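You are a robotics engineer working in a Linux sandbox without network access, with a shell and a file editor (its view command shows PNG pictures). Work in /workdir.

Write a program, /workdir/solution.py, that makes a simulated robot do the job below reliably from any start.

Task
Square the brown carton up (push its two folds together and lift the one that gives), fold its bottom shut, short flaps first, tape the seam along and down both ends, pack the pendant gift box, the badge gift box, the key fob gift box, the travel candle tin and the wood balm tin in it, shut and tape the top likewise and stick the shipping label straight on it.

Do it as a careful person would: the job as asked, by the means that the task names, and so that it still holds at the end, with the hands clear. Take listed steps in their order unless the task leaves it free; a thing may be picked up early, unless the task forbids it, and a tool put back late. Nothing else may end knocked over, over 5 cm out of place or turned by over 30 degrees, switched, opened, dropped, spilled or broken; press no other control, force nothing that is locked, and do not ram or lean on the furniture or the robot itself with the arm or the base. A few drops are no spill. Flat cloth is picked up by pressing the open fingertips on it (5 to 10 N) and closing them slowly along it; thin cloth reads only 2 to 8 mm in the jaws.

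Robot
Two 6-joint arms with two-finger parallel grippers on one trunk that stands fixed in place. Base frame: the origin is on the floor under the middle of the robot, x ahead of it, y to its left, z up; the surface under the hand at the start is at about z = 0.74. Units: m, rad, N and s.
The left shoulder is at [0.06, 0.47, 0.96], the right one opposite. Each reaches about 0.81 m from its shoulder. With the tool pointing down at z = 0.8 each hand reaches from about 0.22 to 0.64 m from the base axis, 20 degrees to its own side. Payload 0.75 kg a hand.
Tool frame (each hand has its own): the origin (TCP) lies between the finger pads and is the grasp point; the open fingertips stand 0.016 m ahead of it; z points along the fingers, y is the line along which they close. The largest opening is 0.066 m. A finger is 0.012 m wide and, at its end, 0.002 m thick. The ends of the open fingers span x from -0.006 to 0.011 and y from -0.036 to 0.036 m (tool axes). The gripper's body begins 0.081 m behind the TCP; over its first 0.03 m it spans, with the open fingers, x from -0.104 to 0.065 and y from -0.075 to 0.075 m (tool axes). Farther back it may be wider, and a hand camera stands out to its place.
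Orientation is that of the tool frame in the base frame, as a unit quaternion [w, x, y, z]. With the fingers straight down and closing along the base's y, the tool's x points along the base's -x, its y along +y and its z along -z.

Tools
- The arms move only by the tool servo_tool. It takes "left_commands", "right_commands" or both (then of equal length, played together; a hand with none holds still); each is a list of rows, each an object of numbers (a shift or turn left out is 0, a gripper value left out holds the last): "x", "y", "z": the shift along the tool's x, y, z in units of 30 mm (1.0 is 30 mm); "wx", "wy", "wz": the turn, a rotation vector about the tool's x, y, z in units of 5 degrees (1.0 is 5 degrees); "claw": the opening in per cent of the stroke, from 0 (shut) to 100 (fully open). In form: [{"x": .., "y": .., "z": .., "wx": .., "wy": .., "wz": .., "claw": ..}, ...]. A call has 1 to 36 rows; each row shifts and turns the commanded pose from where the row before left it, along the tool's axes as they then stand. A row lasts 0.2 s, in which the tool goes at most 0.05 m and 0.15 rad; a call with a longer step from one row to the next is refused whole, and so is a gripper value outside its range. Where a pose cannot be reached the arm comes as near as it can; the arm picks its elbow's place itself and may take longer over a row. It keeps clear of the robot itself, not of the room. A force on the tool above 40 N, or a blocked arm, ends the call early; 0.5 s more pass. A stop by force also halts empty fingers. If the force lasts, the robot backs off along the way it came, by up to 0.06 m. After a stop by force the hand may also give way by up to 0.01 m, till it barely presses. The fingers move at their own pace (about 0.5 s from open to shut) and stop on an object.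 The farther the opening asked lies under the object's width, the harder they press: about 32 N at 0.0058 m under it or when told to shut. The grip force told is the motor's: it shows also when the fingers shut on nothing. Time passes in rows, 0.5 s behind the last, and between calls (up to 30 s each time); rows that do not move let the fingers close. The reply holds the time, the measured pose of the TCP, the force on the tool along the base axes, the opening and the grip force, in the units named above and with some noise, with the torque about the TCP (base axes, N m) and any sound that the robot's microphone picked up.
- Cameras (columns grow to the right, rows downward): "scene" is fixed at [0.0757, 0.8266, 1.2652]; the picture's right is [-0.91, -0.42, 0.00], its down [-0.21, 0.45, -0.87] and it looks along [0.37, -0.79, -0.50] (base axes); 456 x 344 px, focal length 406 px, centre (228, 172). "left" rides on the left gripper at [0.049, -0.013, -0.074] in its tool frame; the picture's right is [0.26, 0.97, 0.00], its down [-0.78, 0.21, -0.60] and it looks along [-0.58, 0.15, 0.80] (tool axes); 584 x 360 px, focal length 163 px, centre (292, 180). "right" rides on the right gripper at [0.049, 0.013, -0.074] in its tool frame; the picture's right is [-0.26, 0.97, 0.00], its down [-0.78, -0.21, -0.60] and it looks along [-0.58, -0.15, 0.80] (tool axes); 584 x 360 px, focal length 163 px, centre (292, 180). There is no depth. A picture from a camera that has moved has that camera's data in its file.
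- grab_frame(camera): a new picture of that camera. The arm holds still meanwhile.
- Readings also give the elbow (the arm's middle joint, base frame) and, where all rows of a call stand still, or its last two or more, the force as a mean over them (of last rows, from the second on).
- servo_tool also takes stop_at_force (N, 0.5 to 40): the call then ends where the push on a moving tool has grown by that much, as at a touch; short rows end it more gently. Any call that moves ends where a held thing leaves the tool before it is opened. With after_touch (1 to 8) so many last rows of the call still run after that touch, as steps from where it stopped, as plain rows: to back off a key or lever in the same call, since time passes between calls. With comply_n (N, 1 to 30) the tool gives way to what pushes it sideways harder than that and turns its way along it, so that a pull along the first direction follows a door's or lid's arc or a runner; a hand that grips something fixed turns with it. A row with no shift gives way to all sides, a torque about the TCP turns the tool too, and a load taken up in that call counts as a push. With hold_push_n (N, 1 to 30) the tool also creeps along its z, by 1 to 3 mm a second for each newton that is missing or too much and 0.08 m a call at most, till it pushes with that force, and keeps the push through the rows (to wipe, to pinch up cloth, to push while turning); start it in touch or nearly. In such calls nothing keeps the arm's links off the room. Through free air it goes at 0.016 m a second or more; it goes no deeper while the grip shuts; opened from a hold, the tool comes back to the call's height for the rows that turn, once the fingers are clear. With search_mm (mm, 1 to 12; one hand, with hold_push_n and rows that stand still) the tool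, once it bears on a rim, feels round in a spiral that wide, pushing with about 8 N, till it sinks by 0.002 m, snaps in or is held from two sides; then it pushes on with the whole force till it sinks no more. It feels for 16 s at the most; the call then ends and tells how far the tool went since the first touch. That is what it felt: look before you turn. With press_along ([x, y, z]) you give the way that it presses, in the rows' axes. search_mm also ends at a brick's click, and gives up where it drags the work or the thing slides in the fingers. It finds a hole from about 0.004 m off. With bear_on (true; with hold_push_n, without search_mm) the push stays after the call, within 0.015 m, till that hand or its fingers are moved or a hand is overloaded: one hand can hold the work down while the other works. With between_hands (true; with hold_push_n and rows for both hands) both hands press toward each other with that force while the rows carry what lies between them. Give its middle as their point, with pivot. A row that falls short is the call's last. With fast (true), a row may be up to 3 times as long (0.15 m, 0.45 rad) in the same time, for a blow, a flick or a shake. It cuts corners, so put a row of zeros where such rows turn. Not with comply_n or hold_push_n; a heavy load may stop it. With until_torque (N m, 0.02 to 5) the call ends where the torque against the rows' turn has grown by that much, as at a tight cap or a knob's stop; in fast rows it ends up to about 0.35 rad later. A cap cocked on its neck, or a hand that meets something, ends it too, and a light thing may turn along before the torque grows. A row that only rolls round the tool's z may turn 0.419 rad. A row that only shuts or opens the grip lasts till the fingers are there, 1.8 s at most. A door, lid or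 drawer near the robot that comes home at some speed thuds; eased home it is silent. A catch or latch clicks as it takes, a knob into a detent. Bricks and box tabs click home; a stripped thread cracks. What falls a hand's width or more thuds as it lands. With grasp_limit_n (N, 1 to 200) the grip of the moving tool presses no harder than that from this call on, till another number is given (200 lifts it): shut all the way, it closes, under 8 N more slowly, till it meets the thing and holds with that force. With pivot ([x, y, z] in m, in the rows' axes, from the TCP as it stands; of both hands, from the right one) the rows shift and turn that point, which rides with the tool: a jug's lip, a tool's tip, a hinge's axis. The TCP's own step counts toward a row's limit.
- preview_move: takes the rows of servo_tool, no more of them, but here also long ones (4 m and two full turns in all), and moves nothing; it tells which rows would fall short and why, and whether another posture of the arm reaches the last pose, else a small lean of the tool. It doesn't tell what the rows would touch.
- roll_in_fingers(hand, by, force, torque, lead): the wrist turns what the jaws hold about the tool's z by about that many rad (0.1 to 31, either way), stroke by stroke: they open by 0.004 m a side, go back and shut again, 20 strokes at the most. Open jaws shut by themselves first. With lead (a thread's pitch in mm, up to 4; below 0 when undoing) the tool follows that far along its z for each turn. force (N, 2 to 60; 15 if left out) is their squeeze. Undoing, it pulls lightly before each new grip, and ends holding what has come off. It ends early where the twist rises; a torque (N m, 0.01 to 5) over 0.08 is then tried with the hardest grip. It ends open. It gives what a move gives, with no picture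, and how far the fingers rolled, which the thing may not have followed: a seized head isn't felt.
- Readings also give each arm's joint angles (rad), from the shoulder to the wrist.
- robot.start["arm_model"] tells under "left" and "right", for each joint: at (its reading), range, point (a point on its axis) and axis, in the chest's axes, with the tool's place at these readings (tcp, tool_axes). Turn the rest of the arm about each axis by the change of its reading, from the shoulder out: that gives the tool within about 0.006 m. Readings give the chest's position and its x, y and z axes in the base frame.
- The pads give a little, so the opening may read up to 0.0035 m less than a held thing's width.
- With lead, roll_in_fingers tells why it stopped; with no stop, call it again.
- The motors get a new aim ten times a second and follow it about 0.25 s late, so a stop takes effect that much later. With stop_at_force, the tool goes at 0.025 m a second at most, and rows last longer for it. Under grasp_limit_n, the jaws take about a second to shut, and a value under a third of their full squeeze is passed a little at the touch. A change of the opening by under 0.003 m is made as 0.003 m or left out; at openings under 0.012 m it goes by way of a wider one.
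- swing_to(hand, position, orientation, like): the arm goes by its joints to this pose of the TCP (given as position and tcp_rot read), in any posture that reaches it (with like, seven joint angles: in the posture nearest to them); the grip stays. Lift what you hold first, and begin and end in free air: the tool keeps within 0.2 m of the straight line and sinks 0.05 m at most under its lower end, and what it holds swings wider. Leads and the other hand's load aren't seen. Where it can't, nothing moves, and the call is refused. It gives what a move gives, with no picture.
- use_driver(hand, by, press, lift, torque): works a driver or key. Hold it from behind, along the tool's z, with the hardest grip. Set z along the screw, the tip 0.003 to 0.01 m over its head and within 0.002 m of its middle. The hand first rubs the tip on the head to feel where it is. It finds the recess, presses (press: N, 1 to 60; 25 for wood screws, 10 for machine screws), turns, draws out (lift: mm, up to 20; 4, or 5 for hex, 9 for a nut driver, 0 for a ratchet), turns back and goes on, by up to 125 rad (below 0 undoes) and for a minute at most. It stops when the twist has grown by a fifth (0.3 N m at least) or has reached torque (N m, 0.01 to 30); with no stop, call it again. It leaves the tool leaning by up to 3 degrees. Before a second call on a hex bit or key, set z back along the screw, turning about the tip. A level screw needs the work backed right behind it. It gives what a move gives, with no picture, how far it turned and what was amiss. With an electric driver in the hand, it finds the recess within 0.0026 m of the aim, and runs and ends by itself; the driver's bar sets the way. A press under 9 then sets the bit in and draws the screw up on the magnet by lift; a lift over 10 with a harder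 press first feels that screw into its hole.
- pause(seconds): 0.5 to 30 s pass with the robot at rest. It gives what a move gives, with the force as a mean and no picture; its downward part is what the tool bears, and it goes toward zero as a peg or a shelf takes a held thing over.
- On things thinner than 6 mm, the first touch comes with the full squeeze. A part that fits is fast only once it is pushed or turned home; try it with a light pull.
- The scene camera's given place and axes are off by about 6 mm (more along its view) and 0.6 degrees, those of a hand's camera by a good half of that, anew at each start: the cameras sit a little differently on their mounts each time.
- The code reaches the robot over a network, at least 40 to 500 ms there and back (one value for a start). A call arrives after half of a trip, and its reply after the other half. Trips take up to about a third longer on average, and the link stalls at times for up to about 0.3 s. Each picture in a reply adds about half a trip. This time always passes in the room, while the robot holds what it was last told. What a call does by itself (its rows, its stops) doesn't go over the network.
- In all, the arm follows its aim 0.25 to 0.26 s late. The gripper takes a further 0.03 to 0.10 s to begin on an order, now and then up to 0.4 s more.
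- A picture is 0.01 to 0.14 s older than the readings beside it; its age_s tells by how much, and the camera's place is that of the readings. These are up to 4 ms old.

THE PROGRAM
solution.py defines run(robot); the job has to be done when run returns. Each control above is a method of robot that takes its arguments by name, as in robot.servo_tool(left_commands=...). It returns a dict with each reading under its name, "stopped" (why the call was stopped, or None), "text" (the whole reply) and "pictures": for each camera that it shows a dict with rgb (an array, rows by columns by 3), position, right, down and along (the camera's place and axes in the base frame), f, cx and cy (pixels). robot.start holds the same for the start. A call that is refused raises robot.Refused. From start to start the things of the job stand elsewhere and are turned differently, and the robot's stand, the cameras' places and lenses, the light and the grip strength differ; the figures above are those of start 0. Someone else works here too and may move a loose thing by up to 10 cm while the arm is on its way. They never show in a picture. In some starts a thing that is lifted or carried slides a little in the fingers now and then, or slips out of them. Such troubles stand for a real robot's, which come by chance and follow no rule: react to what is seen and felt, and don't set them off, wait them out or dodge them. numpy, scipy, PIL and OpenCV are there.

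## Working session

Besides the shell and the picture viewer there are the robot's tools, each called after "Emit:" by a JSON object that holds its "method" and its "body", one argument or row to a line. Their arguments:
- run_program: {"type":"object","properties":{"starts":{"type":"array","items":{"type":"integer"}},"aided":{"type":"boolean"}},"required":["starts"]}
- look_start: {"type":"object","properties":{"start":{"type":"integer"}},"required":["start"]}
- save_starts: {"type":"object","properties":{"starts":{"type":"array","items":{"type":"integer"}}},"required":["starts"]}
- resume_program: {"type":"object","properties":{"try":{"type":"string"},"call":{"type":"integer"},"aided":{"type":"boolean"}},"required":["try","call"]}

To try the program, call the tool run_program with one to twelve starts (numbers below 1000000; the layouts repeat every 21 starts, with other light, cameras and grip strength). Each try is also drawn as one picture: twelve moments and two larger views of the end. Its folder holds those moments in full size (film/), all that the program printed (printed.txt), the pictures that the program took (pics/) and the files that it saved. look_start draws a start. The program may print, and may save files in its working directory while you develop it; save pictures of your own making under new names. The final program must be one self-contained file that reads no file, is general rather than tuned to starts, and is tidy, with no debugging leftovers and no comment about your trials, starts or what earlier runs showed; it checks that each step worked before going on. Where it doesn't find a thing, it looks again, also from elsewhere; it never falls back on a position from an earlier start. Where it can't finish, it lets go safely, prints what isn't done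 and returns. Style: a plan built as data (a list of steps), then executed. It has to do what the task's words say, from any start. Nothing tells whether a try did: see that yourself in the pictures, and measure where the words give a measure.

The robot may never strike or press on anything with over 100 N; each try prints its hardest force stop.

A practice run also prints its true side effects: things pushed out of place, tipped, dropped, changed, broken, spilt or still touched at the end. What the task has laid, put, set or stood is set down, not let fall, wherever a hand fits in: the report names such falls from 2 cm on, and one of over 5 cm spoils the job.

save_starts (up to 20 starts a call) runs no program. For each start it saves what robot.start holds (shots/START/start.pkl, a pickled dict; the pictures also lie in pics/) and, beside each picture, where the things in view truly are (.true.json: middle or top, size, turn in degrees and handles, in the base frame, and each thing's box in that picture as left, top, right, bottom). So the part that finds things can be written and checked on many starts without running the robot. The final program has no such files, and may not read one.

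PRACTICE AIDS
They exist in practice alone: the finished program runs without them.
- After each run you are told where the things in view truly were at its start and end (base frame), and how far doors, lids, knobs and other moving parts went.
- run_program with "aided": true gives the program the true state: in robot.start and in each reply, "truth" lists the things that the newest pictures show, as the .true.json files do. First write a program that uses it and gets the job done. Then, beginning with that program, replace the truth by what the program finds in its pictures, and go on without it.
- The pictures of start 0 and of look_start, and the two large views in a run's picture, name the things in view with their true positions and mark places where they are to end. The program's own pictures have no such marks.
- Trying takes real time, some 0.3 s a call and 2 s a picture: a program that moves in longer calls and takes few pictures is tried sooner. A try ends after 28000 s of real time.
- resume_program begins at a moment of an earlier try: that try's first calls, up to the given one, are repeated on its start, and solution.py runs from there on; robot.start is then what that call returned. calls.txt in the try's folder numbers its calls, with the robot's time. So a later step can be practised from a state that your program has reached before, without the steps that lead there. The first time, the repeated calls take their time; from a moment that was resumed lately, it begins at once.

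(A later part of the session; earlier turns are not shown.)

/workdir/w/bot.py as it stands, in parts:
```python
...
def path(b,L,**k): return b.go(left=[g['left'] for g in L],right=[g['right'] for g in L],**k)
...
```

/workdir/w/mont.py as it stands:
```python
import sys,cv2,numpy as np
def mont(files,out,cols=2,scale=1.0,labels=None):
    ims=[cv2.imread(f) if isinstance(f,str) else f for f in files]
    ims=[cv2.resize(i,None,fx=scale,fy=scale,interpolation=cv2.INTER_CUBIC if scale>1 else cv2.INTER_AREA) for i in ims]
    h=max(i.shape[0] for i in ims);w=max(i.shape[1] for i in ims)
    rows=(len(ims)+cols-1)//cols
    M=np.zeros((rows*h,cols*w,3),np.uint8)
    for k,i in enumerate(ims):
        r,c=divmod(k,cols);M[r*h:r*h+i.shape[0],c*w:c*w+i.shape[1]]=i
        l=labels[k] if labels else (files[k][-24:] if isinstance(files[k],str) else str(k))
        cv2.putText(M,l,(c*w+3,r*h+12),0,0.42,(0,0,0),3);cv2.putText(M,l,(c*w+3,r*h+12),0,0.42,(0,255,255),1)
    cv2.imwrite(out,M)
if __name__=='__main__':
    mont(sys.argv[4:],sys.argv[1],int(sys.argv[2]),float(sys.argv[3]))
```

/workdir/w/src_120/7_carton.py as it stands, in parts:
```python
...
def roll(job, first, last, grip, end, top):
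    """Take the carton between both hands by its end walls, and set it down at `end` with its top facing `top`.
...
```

Emit:
{"method": "resume_program", "body": {
  "try": "120_start195",
  "call": 675,
  "aided": true
}}

```text
start 195: the program ran to its end; ended at 1050 s after 3 calls; force stops 0; side effects: order carton front top is still touched; order gun is still touched; picture: runs/121_start195/film.png
truly, at the start (base frame, m): brown carton middle [0.425, 0.105, 0.742], turned -90.0 degrees; pendant gift box middle [0.31, 0.295, 0.753], turned -86.0 degrees; brown carton inside top [0.38, 0.105, 0.818], turned -90.0 degrees; badge gift box middle [0.315, 0.39, 0.756], turned -96.0 degrees; key fob gift box middle [0.395, 0.3, 0.751], turned -93.0 degrees; travel candle tin middle [0.405, 0.4, 0.759], turned -90.0 degrees; wood balm tin middle [0.435, -0.39, 0.752], turned -90.0 degrees; shipping label middle [0.54, 0.34, 0.815], turned -90.0 degrees; brown carton back bottom flap middle [0.336, -0.045, 0.751], turned to 0.0 degrees (shut 90.0, open 0.0); brown carton front bottom flap middle [0.336, 0.105, 0.742], turned to 0.0 degrees (shut 90.0, open 0.0); brown carton back wall middle [0.425, -0.045, 0.751], turned to 178.0 degrees (shut 90.0, open 0.0); brown carton left bottom flap middle [0.34, 0.14, 0.748], turned to 0.0 degrees (shut 90.0, open 0.0); label feeder middle [0.566, 0.34, 0.777], turned -90.0 degrees; brown carton left wall middle [0.425, 0.14, 0.748], turned to 2.0 degrees (shut 90.0, open 0.0); brown carton back top flap middle [0.514, -0.045, 0.751], turned to 0.0 degrees (shut 90.0, open 0.0); brown carton front top flap middle [0.514, 0.105, 0.742], turned to 0.0 degrees (shut 90.0, open 0.0)
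truly, at the end (base frame, m): brown carton middle [0.464, -0.036, 0.792], turned -45.0 degrees; key fob gift box middle [0.389, -0.112, 0.786], turned 46.0 degrees; wood balm tin middle [0.398, -0.105, 0.809], turned -44.0 degrees; shipping label middle [0.54, 0.34, 0.815], turned -90.0 degrees; brown carton front top flap middle [0.437, -0.063, 0.843], turned to 90.4 degrees (shut 90.0, open 0.0); red tape gun middle [0.244, 0.069, 0.965], turned -40.0 degrees; brown carton left top flap middle [0.361, -0.04, 0.835], turned to 95.6 degrees (shut 90.0, open 0.0); brown carton left wall middle [0.332, -0.015, 0.792], turned to 87.6 degrees (shut 90.0, open 0.0); brown carton back top flap middle [0.381, -0.129, 0.868], turned to 48.3 degrees (shut 90.0, open 0.0); brown carton right top flap middle [0.464, -0.146, 0.836], turned to 95.3 degrees (shut 90.0, open 0.0); brown carton back wall middle [0.361, -0.15, 0.792], turned to 92.4 degrees (shut 90.0, open 0.0); brown carton right bottom flap middle [0.464, -0.146, 0.747], turned to 92.0 degrees (shut 90.0, open 0.0); brown carton right wall middle [0.492, -0.171, 0.792], turned to 87.6 degrees (shut 90.0, open 0.0); label feeder middle [0.566, 0.34, 0.777], turned -90.0 degrees; leaflet middle [0.834, 0.03, 0.873], turned -90.0 degrees
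truly, parts that move: brown carton back bottom flap turns from 90 (shut) to 0 (open) degrees: 0 at the start, 0 to 90.5 on the way, 90 at the end; brown carton front bottom flap turns from 90 (shut) to 0 (open) degrees: 0 at the start, 0 to 90.5 on the way, 90 at the end; brown carton back wall turns from 90 (shut) to 0 (open) degrees: 178 at the start, 45 to 178 on the way, 92.4 at the end; brown carton left bottom flap turns from 90 (shut) to 0 (open) degrees: 0 at the start, 0 to 172 on the way, 91.8 at the end; brown carton left wall turns from 90 (shut) to 0 (open) degrees: 2 at the start, 2 to 135 on the way, 87.6 at the end; brown carton back top flap turns from 90 (shut) to 0 (open) degrees: 0 at the start, -81.2 to 90.5 on the way, 48.3 at the end; brown carton front top flap turns from 90 (shut) to 0 (open) degrees: 0 at the start, -74.4 to 90.5 on the way, 90.4 at the end; brown carton left top flap turns from 90 (shut) to 0 (open) degrees: 0 at the start, 0 to 172 on the way, 95.6 at the end
clock: 1048.6
left_position: [0.4279, -0.024, 0.8533]
left_tcp_rot: [-0.072, -0.237, 0.887, -0.389]
left_wrist_force: [1.8, -2.6, 21.7]
left_ft_torque: [-0.23, -0.07, -0.02]
left_finger_gap: 0.0
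left_grip_force: 15.9
left_joint angles: [0.775, 0.721, 0.0, 1.395, 1.005, 0.606, 0.559]
left_elbow: [0.234, 0.3001, 1.1461]
right_position: [0.2049, 0.1145, 0.98]
right_tcp_rot: [0.532, -0.498, 0.624, -0.282]
right_wrist_force: [0.5, -11.8, -4.0]
right_ft_torque: [0.28, 0.33, 0.09]
right_finger_gap: 0.022
right_grip_force: 19.6
right_joint angles: [1.651, 0.836, 0.0, 1.011, -1.328, 1.4, 0.649]
right_elbow: [0.039, -0.2082, 1.1171]
right joints allow a turn about the tool's z of: [2.443, -3.665]
chest position: [-0.0001, 0.0001, 0.96]
chest axes: [[1.0, 0.0, 0.0002], [0.0, 1.0, 0.0], [-0.0002, 0.0, 1.0]]
```

```bash
cd /workdir && ls runs/121_start195/pics | grep png | tail; python3 - <<'E'
import sys,cv2,glob,numpy as np
fs=sorted(glob.glob('runs/121_start195/pics/*.png'))[-3:]
print(fs)
ims=[cv2.imread(f) for f in fs]
s=[i for i,f in zip(ims,fs) if 'scene' in f][-1];l=[i for i,f in zip(ims,fs) if 'left' in f][-1]
cv2.imwrite('w/a.png',np.hstack([cv2.resize(s[20:260,160:420],(780,720),interpolation=cv2.INTER_CUBIC),cv2.resize(l[:,100:500],(800,720),interpolation=cv2.INTER_CUBIC)]))
E
```

```text
733_scene.png
734_left.png
735_right.png
['runs/121_start195/pics/733_scene.png', 'runs/121_start195/pics/734_left.png', 'runs/121_start195/pics/735_right.png']
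```

View /workdir/w/a.png

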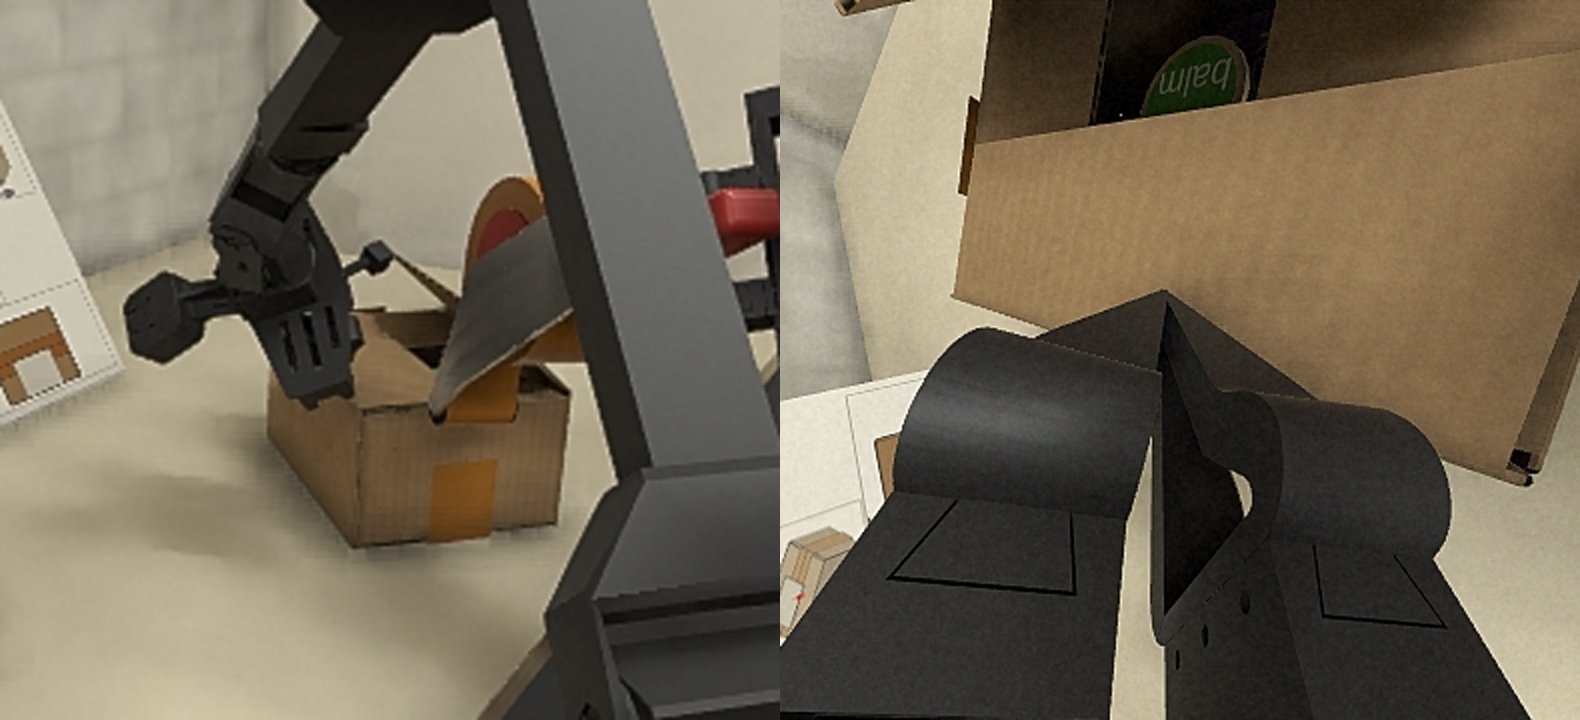

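Emit:
{"method": "resume_program", "body": {
  "try": "120_start195",
  "call": 656
}}

```text
start 195: the program ran to its end; ended at 1016 s after 3 calls; force stops 0; side effects: order carton back top is still touched; order carton front top is still touched; order gun is still touched; picture: runs/122_start195/film.png
truly, at the start (base frame, m): brown carton middle [0.425, 0.105, 0.742], turned -90.0 degrees; pendant gift box middle [0.31, 0.295, 0.753], turned -86.0 degrees; brown carton inside top [0.38, 0.105, 0.818], turned -90.0 degrees; badge gift box middle [0.315, 0.39, 0.756], turned -96.0 degrees; key fob gift box middle [0.395, 0.3, 0.751], turned -93.0 degrees; travel candle tin middle [0.405, 0.4, 0.759], turned -90.0 degrees; wood balm tin middle [0.435, -0.39, 0.752], turned -90.0 degrees; shipping label middle [0.54, 0.34, 0.815], turned -90.0 degrees; brown carton back bottom flap middle [0.336, -0.045, 0.751], turned to 0.0 degrees (shut 90.0, open 0.0); brown carton front bottom flap middle [0.336, 0.105, 0.742], turned to 0.0 degrees (shut 90.0, open 0.0); brown carton back wall middle [0.425, -0.045, 0.751], turned to 178.0 degrees (shut 90.0, open 0.0); brown carton left bottom flap middle [0.34, 0.14, 0.748], turned to 0.0 degrees (shut 90.0, open 0.0); label feeder middle [0.566, 0.34, 0.777], turned -90.0 degrees; brown carton left wall middle [0.425, 0.14, 0.748], turned to 2.0 degrees (shut 90.0, open 0.0); brown carton back top flap middle [0.514, -0.045, 0.751], turned to 0.0 degrees (shut 90.0, open 0.0); brown carton front top flap middle [0.514, 0.105, 0.742], turned to 0.0 degrees (shut 90.0, open 0.0)
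truly, at the end (base frame, m): brown carton middle [0.463, -0.034, 0.792], turned -44.0 degrees; shipping label middle [0.54, 0.34, 0.815], turned -90.0 degrees; brown carton left top flap middle [0.36, -0.039, 0.835], turned to 95.5 degrees (shut 90.0, open 0.0); brown carton left wall middle [0.331, -0.013, 0.792], turned to 87.6 degrees (shut 90.0, open 0.0); red tape gun middle [0.506, -0.177, 1.011], turned 36.0 degrees; brown carton front top flap middle [0.436, -0.062, 0.843], turned to 90.5 degrees (shut 90.0, open 0.0); brown carton back top flap middle [0.387, -0.121, 0.843], turned to 90.5 degrees (shut 90.0, open 0.0); brown carton back wall middle [0.36, -0.148, 0.792], turned to 92.4 degrees (shut 90.0, open 0.0); brown carton right wall middle [0.492, -0.169, 0.792], turned to 87.6 degrees (shut 90.0, open 0.0); label feeder middle [0.566, 0.34, 0.777], turned -90.0 degrees
truly, parts that move: brown carton back bottom flap turns from 90 (shut) to 0 (open) degrees: 0 at the start, 0 to 90.5 on the way, 90.2 at the end; brown carton front bottom flap turns from 90 (shut) to 0 (open) degrees: 0 at the start, 0 to 90.5 on the way, 90 at the end; brown carton back wall turns from 90 (shut) to 0 (open) degrees: 178 at the start, 45 to 178 on the way, 92.4 at the end; brown carton left bottom flap turns from 90 (shut) to 0 (open) degrees: 0 at the start, 0 to 172 on the way, 91.8 at the end; brown carton left wall turns from 90 (shut) to 0 (open) degrees: 2 at the start, 2 to 135 on the way, 87.6 at the end; brown carton back top flap turns from 90 (shut) to 0 (open) degrees: 0 at the start, -81.2 to 90.5 on the way, 90.5 at the end; brown carton front top flap turns from 90 (shut) to 0 (open) degrees: 0 at the start, -74.4 to 90.5 on the way, 90.5 at the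 end; brown carton left top flap turns from 90 (shut) to 0 (open) degrees: 0 at the start, 0 to 172 on the way, 95.5 at the end
clock: 1014.9
left_position: [0.352, -0.0368, 0.8639]
left_tcp_rot: [0.296, 0.388, 0.867, -0.101]
left_wrist_force: [-0.7, 1.4, 29.5]
left_ft_torque: [-0.05, 0.05, -0.02]
left_finger_gap: 0.0576
left_grip_force: 0.0
left_joint angles: [1.122, 0.583, 0.0, 1.522, -0.482, 0.483, 0.644]
left_elbow: [0.153, 0.2761, 1.1781]
right_position: [0.4928, -0.1591, 1.0615]
right_tcp_rot: [0.434, -0.331, 0.826, 0.141]
right_wrist_force: [7.9, 4.7, -3.9]
right_ft_torque: [0.03, 0.18, 0.03]
right_finger_gap: 0.022
right_grip_force: 19.6
right_joint angles: [0.592, 0.073, 0.0, 1.754, 0.232, 0.379, -0.346]
right_elbow: [0.128, -0.4252, 1.2551]
right joints allow a turn about the tool's z of: [3.316, -2.618]
chest position: [-0.0002, 0.0001, 0.96]
chest axes: [[1.0, 0.0, 0.0003], [0.0, 1.0, 0.0], [-0.0003, 0.0, 1.0]]
```

Emit:
{"method": "resume_program", "body": {
  "try": "120_start195",
  "call": 662
}}

```text
start 195: the program ran to its end; ended at 1025 s after 3 calls; force stops 0; side effects: order carton back top is still touched; order carton front top is still touched; order gun is still touched; picture: runs/123_start195/film.png
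truly, at the start (base frame, m): brown carton middle [0.425, 0.105, 0.742], turned -90.0 degrees; pendant gift box middle [0.31, 0.295, 0.753], turned -86.0 degrees; brown carton inside top [0.38, 0.105, 0.818], turned -90.0 degrees; badge gift box middle [0.315, 0.39, 0.756], turned -96.0 degrees; key fob gift box middle [0.395, 0.3, 0.751], turned -93.0 degrees; travel candle tin middle [0.405, 0.4, 0.759], turned -90.0 degrees; wood balm tin middle [0.435, -0.39, 0.752], turned -90.0 degrees; shipping label middle [0.54, 0.34, 0.815], turned -90.0 degrees; brown carton back bottom flap middle [0.336, -0.045, 0.751], turned to 0.0 degrees (shut 90.0, open 0.0); brown carton front bottom flap middle [0.336, 0.105, 0.742], turned to 0.0 degrees (shut 90.0, open 0.0); brown carton back wall middle [0.425, -0.045, 0.751], turned to 178.0 degrees (shut 90.0, open 0.0); brown carton left bottom flap middle [0.34, 0.14, 0.748], turned to 0.0 degrees (shut 90.0, open 0.0); label feeder middle [0.566, 0.34, 0.777], turned -90.0 degrees; brown carton left wall middle [0.425, 0.14, 0.748], turned to 2.0 degrees (shut 90.0, open 0.0); brown carton back top flap middle [0.514, -0.045, 0.751], turned to 0.0 degrees (shut 90.0, open 0.0); brown carton front top flap middle [0.514, 0.105, 0.742], turned to 0.0 degrees (shut 90.0, open 0.0)
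truly, at the end (base frame, m): brown carton middle [0.463, -0.034, 0.792], turned -44.0 degrees; shipping label middle [0.54, 0.34, 0.815], turned -90.0 degrees; brown carton left top flap middle [0.36, -0.039, 0.835], turned to 95.6 degrees (shut 90.0, open 0.0); brown carton left wall middle [0.331, -0.013, 0.792], turned to 87.6 degrees (shut 90.0, open 0.0); red tape gun middle [0.449, -0.125, 0.998], turned 47.0 degrees; brown carton front top flap middle [0.436, -0.062, 0.843], turned to 90.5 degrees (shut 90.0, open 0.0); brown carton back top flap middle [0.387, -0.121, 0.843], turned to 90.5 degrees (shut 90.0, open 0.0); brown carton back wall middle [0.36, -0.148, 0.792], turned to 92.4 degrees (shut 90.0, open 0.0); label feeder middle [0.566, 0.34, 0.777], turned -90.0 degrees
truly, parts that move: brown carton back bottom flap turns from 90 (shut) to 0 (open) degrees: 0 at the start, 0 to 0 on the way, 0 at the end; brown carton front bottom flap turns from 90 (shut) to 0 (open) degrees: 0 at the start, 0 to 0 on the way, 0 at the end; brown carton back wall turns from 90 (shut) to 0 (open) degrees: 178 at the start, 92.4 to 178 on the way, 92.4 at the end; brown carton left bottom flap turns from 90 (shut) to 0 (open) degrees: 0 at the start, 0 to 0 on the way, 0 at the end; brown carton left wall turns from 90 (shut) to 0 (open) degrees: 2 at the start, 2 to 87.6 on the way, 87.6 at the end; brown carton back top flap turns from 90 (shut) to 0 (open) degrees: 0 at the start, 0 to 90.5 on the way, 90.5 at the end; brown carton front top flap turns from 90 (shut) to 0 (open) degrees: 0 at the start, 0 to 90.5 on the way, 90.5 at the end; brown carton left top flap turns from 90 (shut) to 0 (open) degrees: 95.5 at the start, 95.5 to 95.6 on the way, 95.6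 at the end
clock: 1023.5
left_position: [0.3521, -0.0368, 0.8638]
left_tcp_rot: [0.296, 0.388, 0.867, -0.101]
left_wrist_force: [-0.5, 1.3, 29.5]
left_ft_torque: [-0.07, 0.07, -0.07]
left_finger_gap: 0.0576
left_grip_force: 0.0
left_joint angles: [1.122, 0.583, 0.0, 1.522, -0.482, 0.483, 0.644]
left_elbow: [0.153, 0.2761, 1.1781]
right_position: [0.4378, -0.1055, 1.049]
right_tcp_rot: [0.406, -0.361, 0.827, 0.144]
right_wrist_force: [4.6, 3.5, 1.1]
right_ft_torque: [0.12, 0.16, 0.0]
right_finger_gap: 0.022
right_grip_force: 19.6
right_joint angles: [0.775, 0.072, 0.0, 1.77, -0.044, 0.412, -0.017]
right_elbow: [0.118, -0.4142, 1.2551]
right joints allow a turn about the tool's z of: [2.967, -2.967]
chest position: [-0.0002, 0.0001, 0.96]
chest axes: [[1.0, 0.0, 0.0004], [0.0, 1.0, 0.0], [-0.0004, 0.0, 1.0]]
heard: snap
```

```bash
cd /workdir && python3 - <<'E'
import sys,cv2,glob,numpy as np
rows=[]
for r in (122,123):
    fs=sorted(glob.glob(f'runs/{r}_start195/pics/*.png'))[-3:]
    ims=[cv2.imread(f) for f in fs]
    s=[i for i,f in zip(ims,fs) if 'scene' in f][-1];l=[i for i,f in zip(ims,fs) if 'left' in f][-1]
    rows.append(np.hstack([cv2.resize(s[20:200,200:420],(660,540),interpolation=cv2.INTER_CUBIC),cv2.resize(l,(876,540),interpolation=cv2.INTER_CUBIC)]))
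cv2.imwrite('w/a.png',np.vstack(rows))
E
```

```text
(no output)
```

View /workdir/w/a.png

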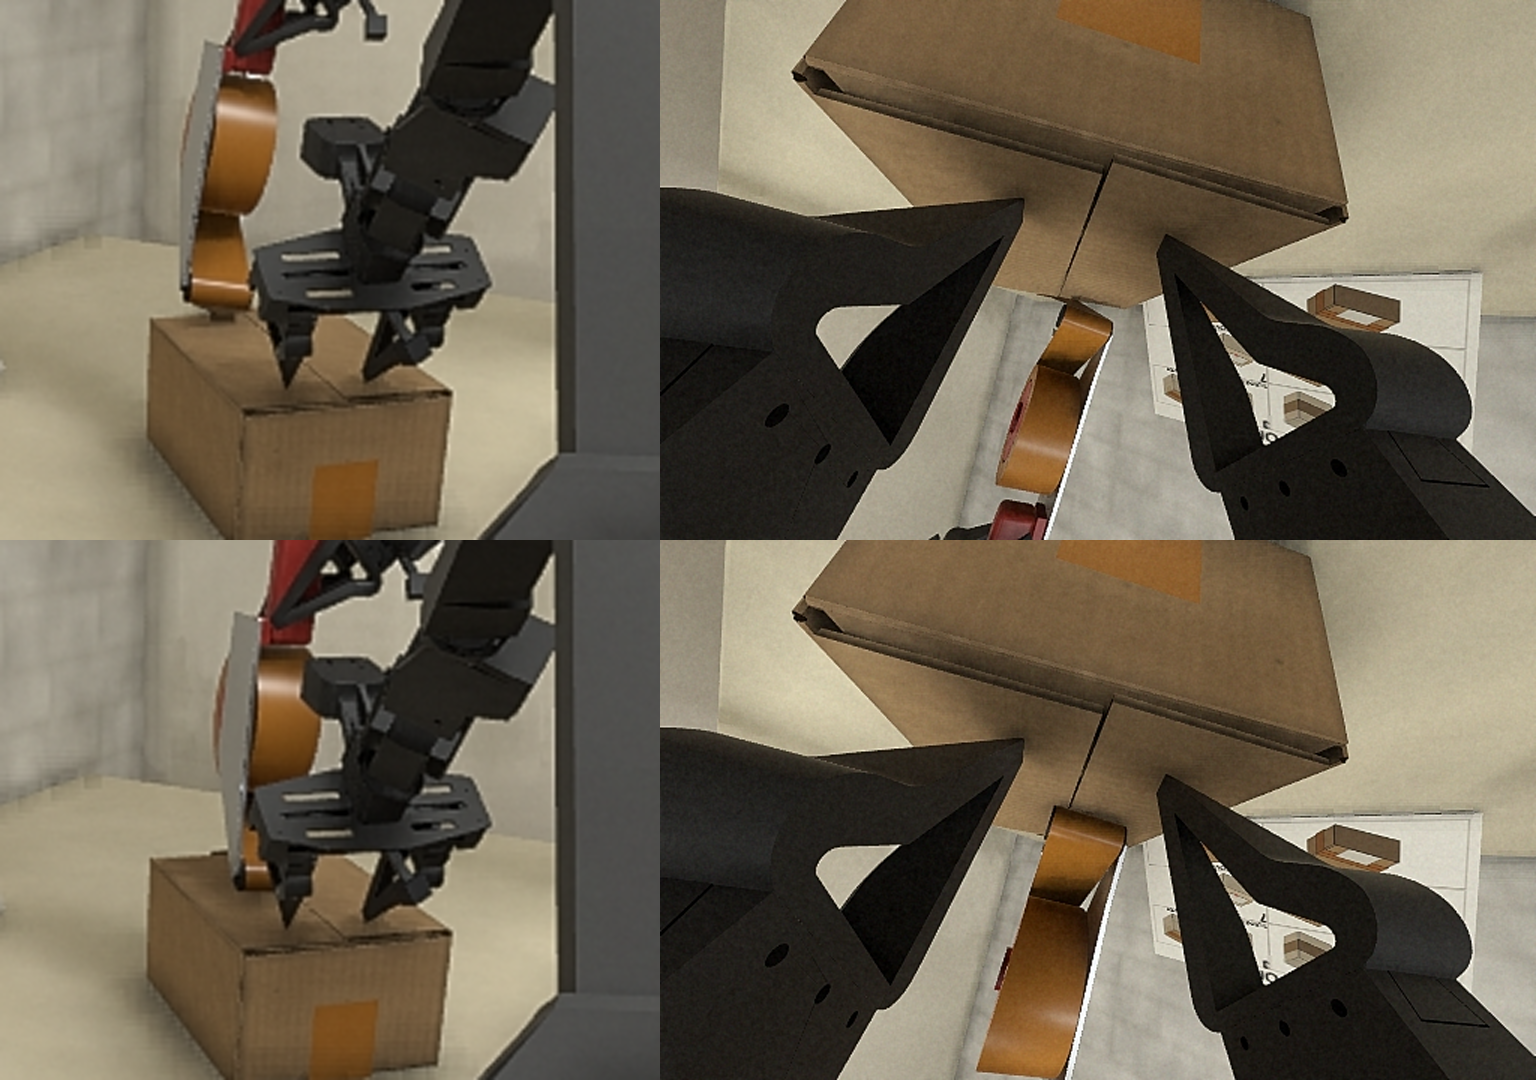

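```bash
cd /workdir && grep -n "ROLLER\b\|ROLLER_RADIUS\|^END\|^TOP\|BLADE\|HUB" w/src/3_things* | head -20; cat > solution.py <<'E'
import numpy as np
from scipy.spatial.transform import Rotation as R
def show(r):
    print(r["right_position"], r["right_tcp_rot"], r["right_wrist_force"], r["right_finger_gap"], [l for l in r["text"].splitlines() if l.startswith("heard")])
def run(robot):
    r=robot.start; show(r)
    for camera in ("scene", "left"):
        robot.grab_frame(camera=camera)
    d=np.array([-0.719,0.695,0])
    M=R.from_quat(np.roll(r["right_tcp_rot"],-1)).as_matrix()
    v=M.T@d*0.007/0.03
    for k in range(8):
        r=robot.servo_tool(right_commands=[dict(x=v[0],y=v[1],z=v[2])]); show(r)
        robot.grab_frame(camera="scene")
E
```

```text
119:HUB = vec(0.129, 0.026, 0)
120:HANDLE_AND_HUB = Shape("red", [(np.roll(HANDLE[0], 1, 1), HANDLE[1]), drum(*HUB[:2], 0.0365, (0.0245,))], 0.003)
121:TAPE_ROLL = Shape("orange", [drum(*HUB[:2], 0.053, (-0.024, 0.024))])
122:GUN = Thing("red tape gun", [HANDLE_AND_HUB, TAPE_ROLL], 0.029, range(-180, 180, 6))
123:ROLLER, ROLLER_RADIUS = vec(0.2335, -0.032, 0), 0.013
```

Emit:
{"method": "resume_program", "body": {
  "try": "120_start195",
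  "call": 661
}}

```text
start 195: the program ran to its end; ended at 1030 s after 18 calls; force stops 0; side effects: order carton back top is still touched; order carton front top is still touched; order gun is still touched; picture: runs/124_start195/film.png
truly, at the start (base frame, m): brown carton middle [0.425, 0.105, 0.742], turned -90.0 degrees; pendant gift box middle [0.31, 0.295, 0.753], turned -86.0 degrees; brown carton inside top [0.38, 0.105, 0.818], turned -90.0 degrees; badge gift box middle [0.315, 0.39, 0.756], turned -96.0 degrees; key fob gift box middle [0.395, 0.3, 0.751], turned -93.0 degrees; travel candle tin middle [0.405, 0.4, 0.759], turned -90.0 degrees; wood balm tin middle [0.435, -0.39, 0.752], turned -90.0 degrees; shipping label middle [0.54, 0.34, 0.815], turned -90.0 degrees; brown carton back bottom flap middle [0.336, -0.045, 0.751], turned to 0.0 degrees (shut 90.0, open 0.0); brown carton front bottom flap middle [0.336, 0.105, 0.742], turned to 0.0 degrees (shut 90.0, open 0.0); brown carton back wall middle [0.425, -0.045, 0.751], turned to 178.0 degrees (shut 90.0, open 0.0); brown carton left bottom flap middle [0.34, 0.14, 0.748], turned to 0.0 degrees (shut 90.0, open 0.0); label feeder middle [0.566, 0.34, 0.777], turned -90.0 degrees; brown carton left wall middle [0.425, 0.14, 0.748], turned to 2.0 degrees (shut 90.0, open 0.0); brown carton back top flap middle [0.514, -0.045, 0.751], turned to 0.0 degrees (shut 90.0, open 0.0); brown carton front top flap middle [0.514, 0.105, 0.742], turned to 0.0 degrees (shut 90.0, open 0.0)
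truly, at the end (base frame, m): brown carton middle [0.463, -0.034, 0.792], turned -44.0 degrees; shipping label middle [0.54, 0.34, 0.815], turned -90.0 degrees; brown carton left top flap middle [0.36, -0.039, 0.835], turned to 96.9 degrees (shut 90.0, open 0.0); brown carton left wall middle [0.331, -0.013, 0.792], turned to 87.6 degrees (shut 90.0, open 0.0); red tape gun middle [0.483, -0.157, 0.998], turned 45.0 degrees; brown carton front top flap middle [0.436, -0.062, 0.843], turned to 90.5 degrees (shut 90.0, open 0.0); brown carton back top flap middle [0.387, -0.121, 0.843], turned to 90.5 degrees (shut 90.0, open 0.0); brown carton back wall middle [0.36, -0.148, 0.792], turned to 92.4 degrees (shut 90.0, open 0.0); brown carton right wall middle [0.492, -0.169, 0.792], turned to 87.6 degrees (shut 90.0, open 0.0); label feeder middle [0.566, 0.34, 0.777], turned -90.0 degrees
truly, parts that move: brown carton back bottom flap turns from 90 (shut) to 0 (open) degrees: 0 at the start, 0 to 0 on the way, 0 at the end; brown carton front bottom flap turns from 90 (shut) to 0 (open) degrees: 0 at the start, 0 to 0 on the way, 0 at the end; brown carton back wall turns from 90 (shut) to 0 (open) degrees: 178 at the start, 92.4 to 178 on the way, 92.4 at the end; brown carton left bottom flap turns from 90 (shut) to 0 (open) degrees: 0 at the start, 0 to 0 on the way, 0 at the end; brown carton left wall turns from 90 (shut) to 0 (open) degrees: 2 at the start, 2 to 87.6 on the way, 87.6 at the end; brown carton back top flap turns from 90 (shut) to 0 (open) degrees: 0 at the start, 0 to 90.5 on the way, 90.5 at the end; brown carton front top flap turns from 90 (shut) to 0 (open) degrees: 0 at the start, 0 to 90.5 on the way, 90.5 at the end; brown carton left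 top flap turns from 90 (shut) to 0 (open) degrees: 95.5 at the start, 95.5 to 96.9 on the way, 96.9 at the end
[0.5092, -0.1738, 1.0481] [0.402, -0.363, 0.829, 0.14] [1.1, -0.2, 5.0] 0.022 []
[0.509, -0.173, 1.0481] [0.404, -0.361, 0.829, 0.138] [5.3, 0.9, 8.1] 0.022 []
[0.504, -0.1667, 1.0481] [0.404, -0.362, 0.829, 0.138] [6.1, 1.6, 8.6] 0.022 []
[0.4987, -0.1619, 1.0479] [0.404, -0.362, 0.829, 0.138] [5.4, 1.7, 7.4] 0.022 []
[0.4937, -0.1577, 1.0483] [0.404, -0.361, 0.829, 0.138] [6.6, 2.5, 7.0] 0.022 []
[0.4884, -0.1526, 1.0482] [0.404, -0.361, 0.829, 0.138] [6.2, 1.0, 7.6] 0.022 []
[0.4829, -0.1472, 1.0481] [0.404, -0.361, 0.829, 0.138] [5.4, 1.0, 7.7] 0.022 []
[0.4782, -0.1428, 1.0482] [0.404, -0.361, 0.829, 0.138] [6.7, 1.8, 8.7] 0.022 []
[0.4719, -0.1373, 1.0486] [0.404, -0.361, 0.829, 0.138] [5.6, 3.1, 8.5] 0.022 ['heard: snap, rip']
```

```bash
cd /workdir && python3 - <<'E'
import sys,cv2,glob,numpy as np
sys.path.insert(0,'w')
from mont import mont
fs=sorted(glob.glob('runs/124_start195/pics/*scene.png'))[-9:]
l=sorted(glob.glob('runs/124_start195/pics/*left.png'))[-1]
ims=[cv2.resize(cv2.imread(f)[80:160,245:325],(480,480),interpolation=cv2.INTER_CUBIC) for f in (fs[0],fs[2],fs[4],fs[6],fs[8])]
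ims.append(cv2.resize(cv2.imread(l)[160:280,225:345],(480,480),interpolation=cv2.INTER_CUBIC))
mont(ims,'w/a.png',3,1,['0','2','4','6','8','left0'])
E
```

```text
(no output)
```

View /workdir/w/a.png

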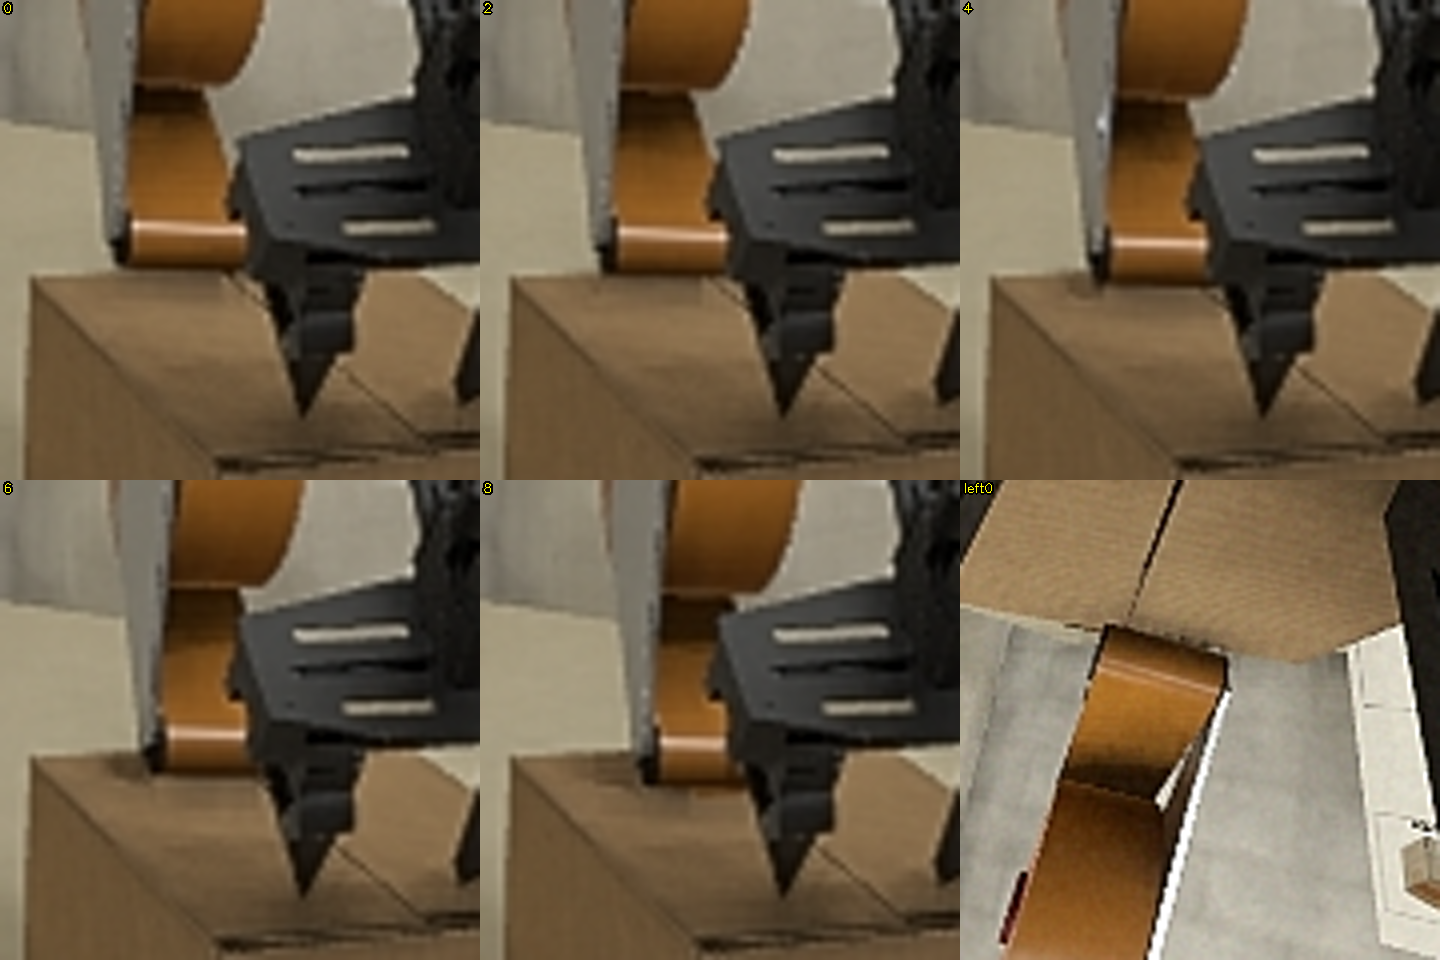

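```bash
cd /workdir && cat /tmp/dabdbg.py | head -40; cat w/dev.py | head -70; cat > solution.py <<'E'
import numpy as np
from scipy.spatial.transform import Rotation as R
def show(r,t=""):
    print(t,r["right_position"], r["right_wrist_force"], r["right_finger_gap"], [l for l in r["text"].splitlines() if l.startswith("heard")])
def run(robot):
    r=robot.start; show(r)
    d=np.array([-0.719,0.695,0])
    contact=np.array([0.412,-0.091,0.845])-0.1*d
    def rock(deg):
        nonlocal r
        M=R.from_quat(np.roll(r["right_tcp_rot"],-1)).as_matrix()
        w=M.T@d*deg/5
        r=robot.servo_tool(right_commands=[dict(wx=w[0],wy=w[1],wz=w[2])],pivot=(M.T@(contact-np.array(r["right_position"]))).tolist())
    a=0
    for deg in (1.5,1.5,1.5,1.5,1.5,1.5,-9):
        rock(deg);a+=deg;show(r,a)
        robot.grab_frame(camera="left")
    for deg in (-2,-2,4):
        rock(deg);a+=deg;show(r,a)
        robot.grab_frame(camera="left")
E
```

```text
_dab=dab;_heard=Rig.heard;LASTRIP=[0]
def heard(self,s):
    r=_heard(self,s)
    if r and s=='rip': LASTRIP[0]=1
    return r
Rig.heard=heard
def dab(job,spot,*a):
    job.rig.heard('rip');LASTRIP[0]=0;n=len(job.rig.robot.log);_dab(job,spot,*a)
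    e=[e for e in job.rig.robot.log[n:] if e['h']=='right' and norm(e['push'])>.5][-1];m=place(forward('right',e['got']))[2]-place(forward('right',e['q']))[2]
    print(' d%.0f:%.0f/f%.0f%s'%((TOP-spot.height)*1e3,(TOP-spot.height-m)*1e3,norm(e['push']),'' if LASTRIP[0] else 'X'),end='')
AFTER=False

# ======== development tail
import pickle, base64, zlib, traceback
np.set_printoptions(suppress=True,linewidth=200,precision=1)
class Spy:
    def __init__(s,r,n=0): s.r=r;s.n=n;s.start=r.start;s.Refused=r.Refused;s.T={};s.seen=[];s.log=[];s.packed=set()
    def __getattr__(s,k):
        def f(**a):
            s.n+=1
            o=getattr(s.r,k)(**a)
            for l in o['text'].splitlines():
                if l.startswith('heard') and HEAR: print('    #',s.n,l)
                elif 'short' in l or 'meet' in l: print('    #',s.n,'TEXT',l[:200])
            if o.get('stopped'): print('    #',s.n,'STOP',o['stopped'][11:85])
            for t in o.get('truth') or ():
                p=s.T.get(t['name'])
                if p and t['name'] not in s.packed and 'carton' not in t['name'] and 'leaflet' not in t['name'] and t['centre'][2]<p['centre'][2]+.003>t['centre'][2]-.003>p['centre'][2]-.006 and (t['centre'][2]<.765 or 'feeder' in t['name']) and norm(np.subtract(p['centre'],t['centre']))>.006: print('    # MOVED',t['name'][:9],p['n'],I(p['centre']),p['yaw'],'->',s.n,I(t['centre']),t['yaw'])
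            if o.get('truth'): s.seen=o['truth'];s.T.update({t['name']:dict(t,n=s.n) for t in o['truth']})
            return o
        return f
HEAR=False
_play=Rig.play
def play(self,tracks,claw=None,**o):
    _play(self,tracks,claw,**o)
    for h in tracks:
        a=self.arms[h];self.robot.log.append(dict(n=self.robot.n,h=h,q=a.q,got=self.joints(h),slack=a.slack,trim=a.trim.copy(),push=a.goal.push,w=a.weight,F=self.reading[h+'_wrist_force'],gap=round(self.gap(h)*1e3,1),gf=self.reading[h+'_grip_force'],truth={t['name']:t for t in self.robot.seen if 'flap' not in t['name']},sent=inverse(h,a.sent,a.q)+a.offset))
Rig.play=play
_look=Rig.look
def look(self,c):
    v=_look(self,c);v.n=self.robot.n;VIEWS.append(dict(n=v.n,camera=c,pose=v.pose,white=v.white,focal=v.focal,centre=v.centre,truth=self.robot.seen,tool={h:self.tool(h) for h in HANDS},gap={h:self.gap(h) for h in HANDS},rgb=v.rgb));return v
Rig.look=look;VIEWS=[]
PARTS={'':(0,-.076,0),'back wall':(0,.076,0),'left wall':(.11,0,0),'right wall':(-.11,0,0)}
for e,s_ in(('bottom',-1),('top',1)): PARTS.update({f'front {e} flap':(0,-.076,s_*.051),f'back {e} flap':(0,.076,s_*.051),f'left {e} flap':(.11,0,s_*.047),f'right {e} flap':(-.11,0,s_*.047)})
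def st(job,tag=''):
    r=job.rig;print('  ',r.robot.n,tag,*[f"{h[0]} miss {r.miss(h)*1e3} {np.degrees(rotvec(r.tool(h)@inv(r.goal(h).pose)))} F {np.array(r.reading[h+'_wrist_force'])} g{r.gap(h)*1e3:.0f}" for h in HANDS])
def truth(job,*cams,tag=''):
    r=job.rig;n0=r.robot.n
    for c in cams: r.look(c)
    T={k:t for k,t in r.robot.T.items() if t['n']>(n0 if cams else n0-4)};o=[];P=[];Q=[];wall=None
    for n,t in T.items():
        k=n[13:]
        if n.startswith('brown carton') and k in PARTS:
            P.append(PARTS[k]);Q.append(t['pivot'] if 'flap' in k else t['centre'])
            if 'flap' in k and abs(t['now'])>1.5: o.append(''.join(w[0] for w in k.split()[:2])+' %.0f'%t['now'])
            if 'wall' in k: wall=t['now'] if 'back' not in k else 180-t['now']
    s=''
    if wall is not None and wall>80 and wall<100 and len(P)>2:
        P,Q=np.array(P),np.array(Q);M=np.eye(4);M[:3,:3]=Rotation.align_vectors(Q-Q.mean(0),P-P.mean(0))[0].as_matrix();M[:3,3]=Q.mean(0)-M[:3,:3]@P.mean(0);job.true=M
        s=f'c {I(place(M))} y{heading(M[:3,0])-90:.0f}'
        if job.carton: s+=f' e {I(place(inv(Carton(M,90).deck())@job.carton.deck()))} {wrap(heading(job.carton.pose[:3,0])-heading(M[:3,0])):.1f}'
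    elif 'brown carton' in T:
        t=T['brown carton'];s=f"front {t['centre']} yaw {t['yaw']+90} tilt {t['tilt']}"
        if job.carton: s+=f" est {apply(job.carton.pose,vec(0,-.076,0))*1e3} {heading(job.carton.pose[:3,0])-90:.1f} {job.carton.squared:.0f}"
    print(' >>',r.robot.n,tag,s,'w',wall,*[a for a in o if not a.endswith((' 90',' 97',' 98'))])
def I(v): return ','.join('%.0f'%(a*1e3) for a in v)
def gun(job,*cams,tag=''):
    from scipy.optimize import least_squares
    r=job.rig
    for c in cams: r.look(c)
    t=r.robot.T.get('red tape gun')
    if not t or t['n']<r.robot.n-2: print('   no gun');return
    est=r.tool('right')@job.gun_in_tool;c,h=np.array(t['centre']),np.array(t['handles'][0])
    def res(w):
        G=spin(w)@attitude(est);return np.r_[(along(G,vec(.0938,.0169,0))-(c-h))*1000,np.degrees(np.arccos(np.clip(G[2,2],-1,1)))-t['tilt'],w*2]
    G=shift(h)@spin(least_squares(res,np.zeros(3)).x)@attitude(est);D=inv(Carton(job.true,90).deck() if hasattr(job,'true') else job.carton.deck());L=D@G
    print('   G',r.robot.n,tag,'at',I(apply(L,ROLLER)-Z*TOP),'e-t',I(apply(D@est,ROLLER)-apply(L,ROLLER)),'t%.0f l%.0f y%.0f'%(np.degrees(np.arctan2(-L[1,0],-L[2,0])),np.degrees(np.arcsin(L[2,2])),np.degrees(np.arcsin(L[1,2]))),'miss',I(along(D,r.miss('right'))),'F',I(along(D,np.array(r.reading['right_wrist_force']))/1e3),'g%.1f'%(r.gap('right')*1e3))
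    job.truegun=G
def item(job,thing,hand):
    t=job.rig.robot.T.get(thing.name);job.rig.robot.packed.add(thing.name)
    if not t or t['n']<job.rig.robot.n: print('     not seen');return
```

Emit:
{"method": "resume_program", "body": {
  "try": "120_start195",
  "call": 661
}}

```text
start 195: the program crashed; ended at 1027 s after 13 calls; force stops 0; side effects: order carton back top is still touched; order carton front top is still touched; order gun is still touched; picture: runs/125_start195/film.png
truly, at the start (base frame, m): brown carton middle [0.425, 0.105, 0.742], turned -90.0 degrees; pendant gift box middle [0.31, 0.295, 0.753], turned -86.0 degrees; brown carton inside top [0.38, 0.105, 0.818], turned -90.0 degrees; badge gift box middle [0.315, 0.39, 0.756], turned -96.0 degrees; key fob gift box middle [0.395, 0.3, 0.751], turned -93.0 degrees; travel candle tin middle [0.405, 0.4, 0.759], turned -90.0 degrees; wood balm tin middle [0.435, -0.39, 0.752], turned -90.0 degrees; shipping label middle [0.54, 0.34, 0.815], turned -90.0 degrees; brown carton back bottom flap middle [0.336, -0.045, 0.751], turned to 0.0 degrees (shut 90.0, open 0.0); brown carton front bottom flap middle [0.336, 0.105, 0.742], turned to 0.0 degrees (shut 90.0, open 0.0); brown carton back wall middle [0.425, -0.045, 0.751], turned to 178.0 degrees (shut 90.0, open 0.0); brown carton left bottom flap middle [0.34, 0.14, 0.748], turned to 0.0 degrees (shut 90.0, open 0.0); label feeder middle [0.566, 0.34, 0.777], turned -90.0 degrees; brown carton left wall middle [0.425, 0.14, 0.748], turned to 2.0 degrees (shut 90.0, open 0.0); brown carton back top flap middle [0.514, -0.045, 0.751], turned to 0.0 degrees (shut 90.0, open 0.0); brown carton front top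 flap middle [0.514, 0.105, 0.742], turned to 0.0 degrees (shut 90.0, open 0.0)
truly, at the end (base frame, m): brown carton middle [0.463, -0.034, 0.792], turned -44.0 degrees; shipping label middle [0.54, 0.34, 0.815], turned -90.0 degrees; brown carton left top flap middle [0.36, -0.039, 0.835], turned to 95.6 degrees (shut 90.0, open 0.0); brown carton left wall middle [0.331, -0.013, 0.792], turned to 87.6 degrees (shut 90.0, open 0.0); red tape gun middle [0.537, -0.177, 0.998], turned -144.0 degrees; brown carton front top flap middle [0.436, -0.062, 0.843], turned to 90.5 degrees (shut 90.0, open 0.0); brown carton back top flap middle [0.387, -0.121, 0.843], turned to 90.5 degrees (shut 90.0, open 0.0); brown carton back wall middle [0.36, -0.148, 0.792], turned to 92.4 degrees (shut 90.0, open 0.0); brown carton right wall middle [0.492, -0.169, 0.792], turned to 87.6 degrees (shut 90.0, open 0.0); leaflet middle [0.834, 0.03, 0.873], turned -90.0 degrees; label feeder middle [0.566, 0.34, 0.777], turned -90.0 degrees
truly, parts that move: brown carton back bottom flap turns from 90 (shut) to 0 (open) degrees: 0 at the start, 0 to 0 on the way, 0 at the end; brown carton front bottom flap turns from 90 (shut) to 0 (open) degrees: 0 at the start, 0 to 0 on the way, 0 at the end; brown carton back wall turns from 90 (shut) to 0 (open) degrees: 178 at the start, 92.4 to 178 on the way, 92.4 at the end; brown carton left bottom flap turns from 90 (shut) to 0 (open) degrees: 0 at the start, 0 to 0 on the way, 0 at the end; brown carton left wall turns from 90 (shut) to 0 (open) degrees: 2 at the start, 2 to 87.6 on the way, 87.6 at the end; brown carton back top flap turns from 90 (shut) to 0 (open) degrees: 0 at the start, 0 to 90.5 on the way, 90.5 at the end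; brown carton front top flap turns from 90 (shut) to 0 (open) degrees: 0 at the start, 0 to 90.5 on the way, 90.5 at the end; brown carton left top flap turns from 90 (shut) to 0 (open) degrees: 95.6 at the start, 95.6 to 95.6 on the way, 95.6 at the end
 [0.5092, -0.1738, 1.0481] [1.1, -0.2, 5.0] 0.022 []
1.5 [0.5127, -0.1721, 1.0476] [-4.6, -3.2, 3.3] 0.022 []
3.0 [0.516, -0.1692, 1.0471] [-5.0, -2.5, 3.7] 0.022 []
4.5 [0.5204, -0.1653, 1.0463] [-4.0, -3.7, 3.7] 0.022 []
6.0 [0.5238, -0.1622, 1.0464] [-4.7, -3.7, 3.8] 0.022 []
7.5 [0.5279, -0.1582, 1.0468] [-4.0, -4.0, 4.2] 0.022 []
9.0 [0.5318, -0.154, 1.0466] [-4.4, -4.1, 4.7] 0.022 []
Traceback (most recent call last):
  File "solution.py", line 16, in run
    rock(deg);a+=deg;show(r,a)
    ~~~~^^^^^
  File "solution.py", line 13, in rock
    r=robot.servo_tool(right_commands=[dict(wx=w[0],wy=w[1],wz=w[2])],pivot=(M.T@(contact-np.array(r["right_position"]))).tolist())
Refused: row 1 steps farther than a row can; nothing moved
```

```bash
cd /workdir && python3 - <<'E'
import sys,cv2,glob,numpy as np
sys.path.insert(0,'w')
from mont import mont
fs=sorted(glob.glob('runs/125_start195/pics/*left.png'))[-6:]
ims=[cv2.resize(cv2.imread(f)[175:255,245:345],(500,400),interpolation=cv2.INTER_CUBIC) for f in fs]
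mont(ims,'w/a.png',3,1,['1.5','3','4.5','6','7.5','9'])
E
```

```text
(no output)
```

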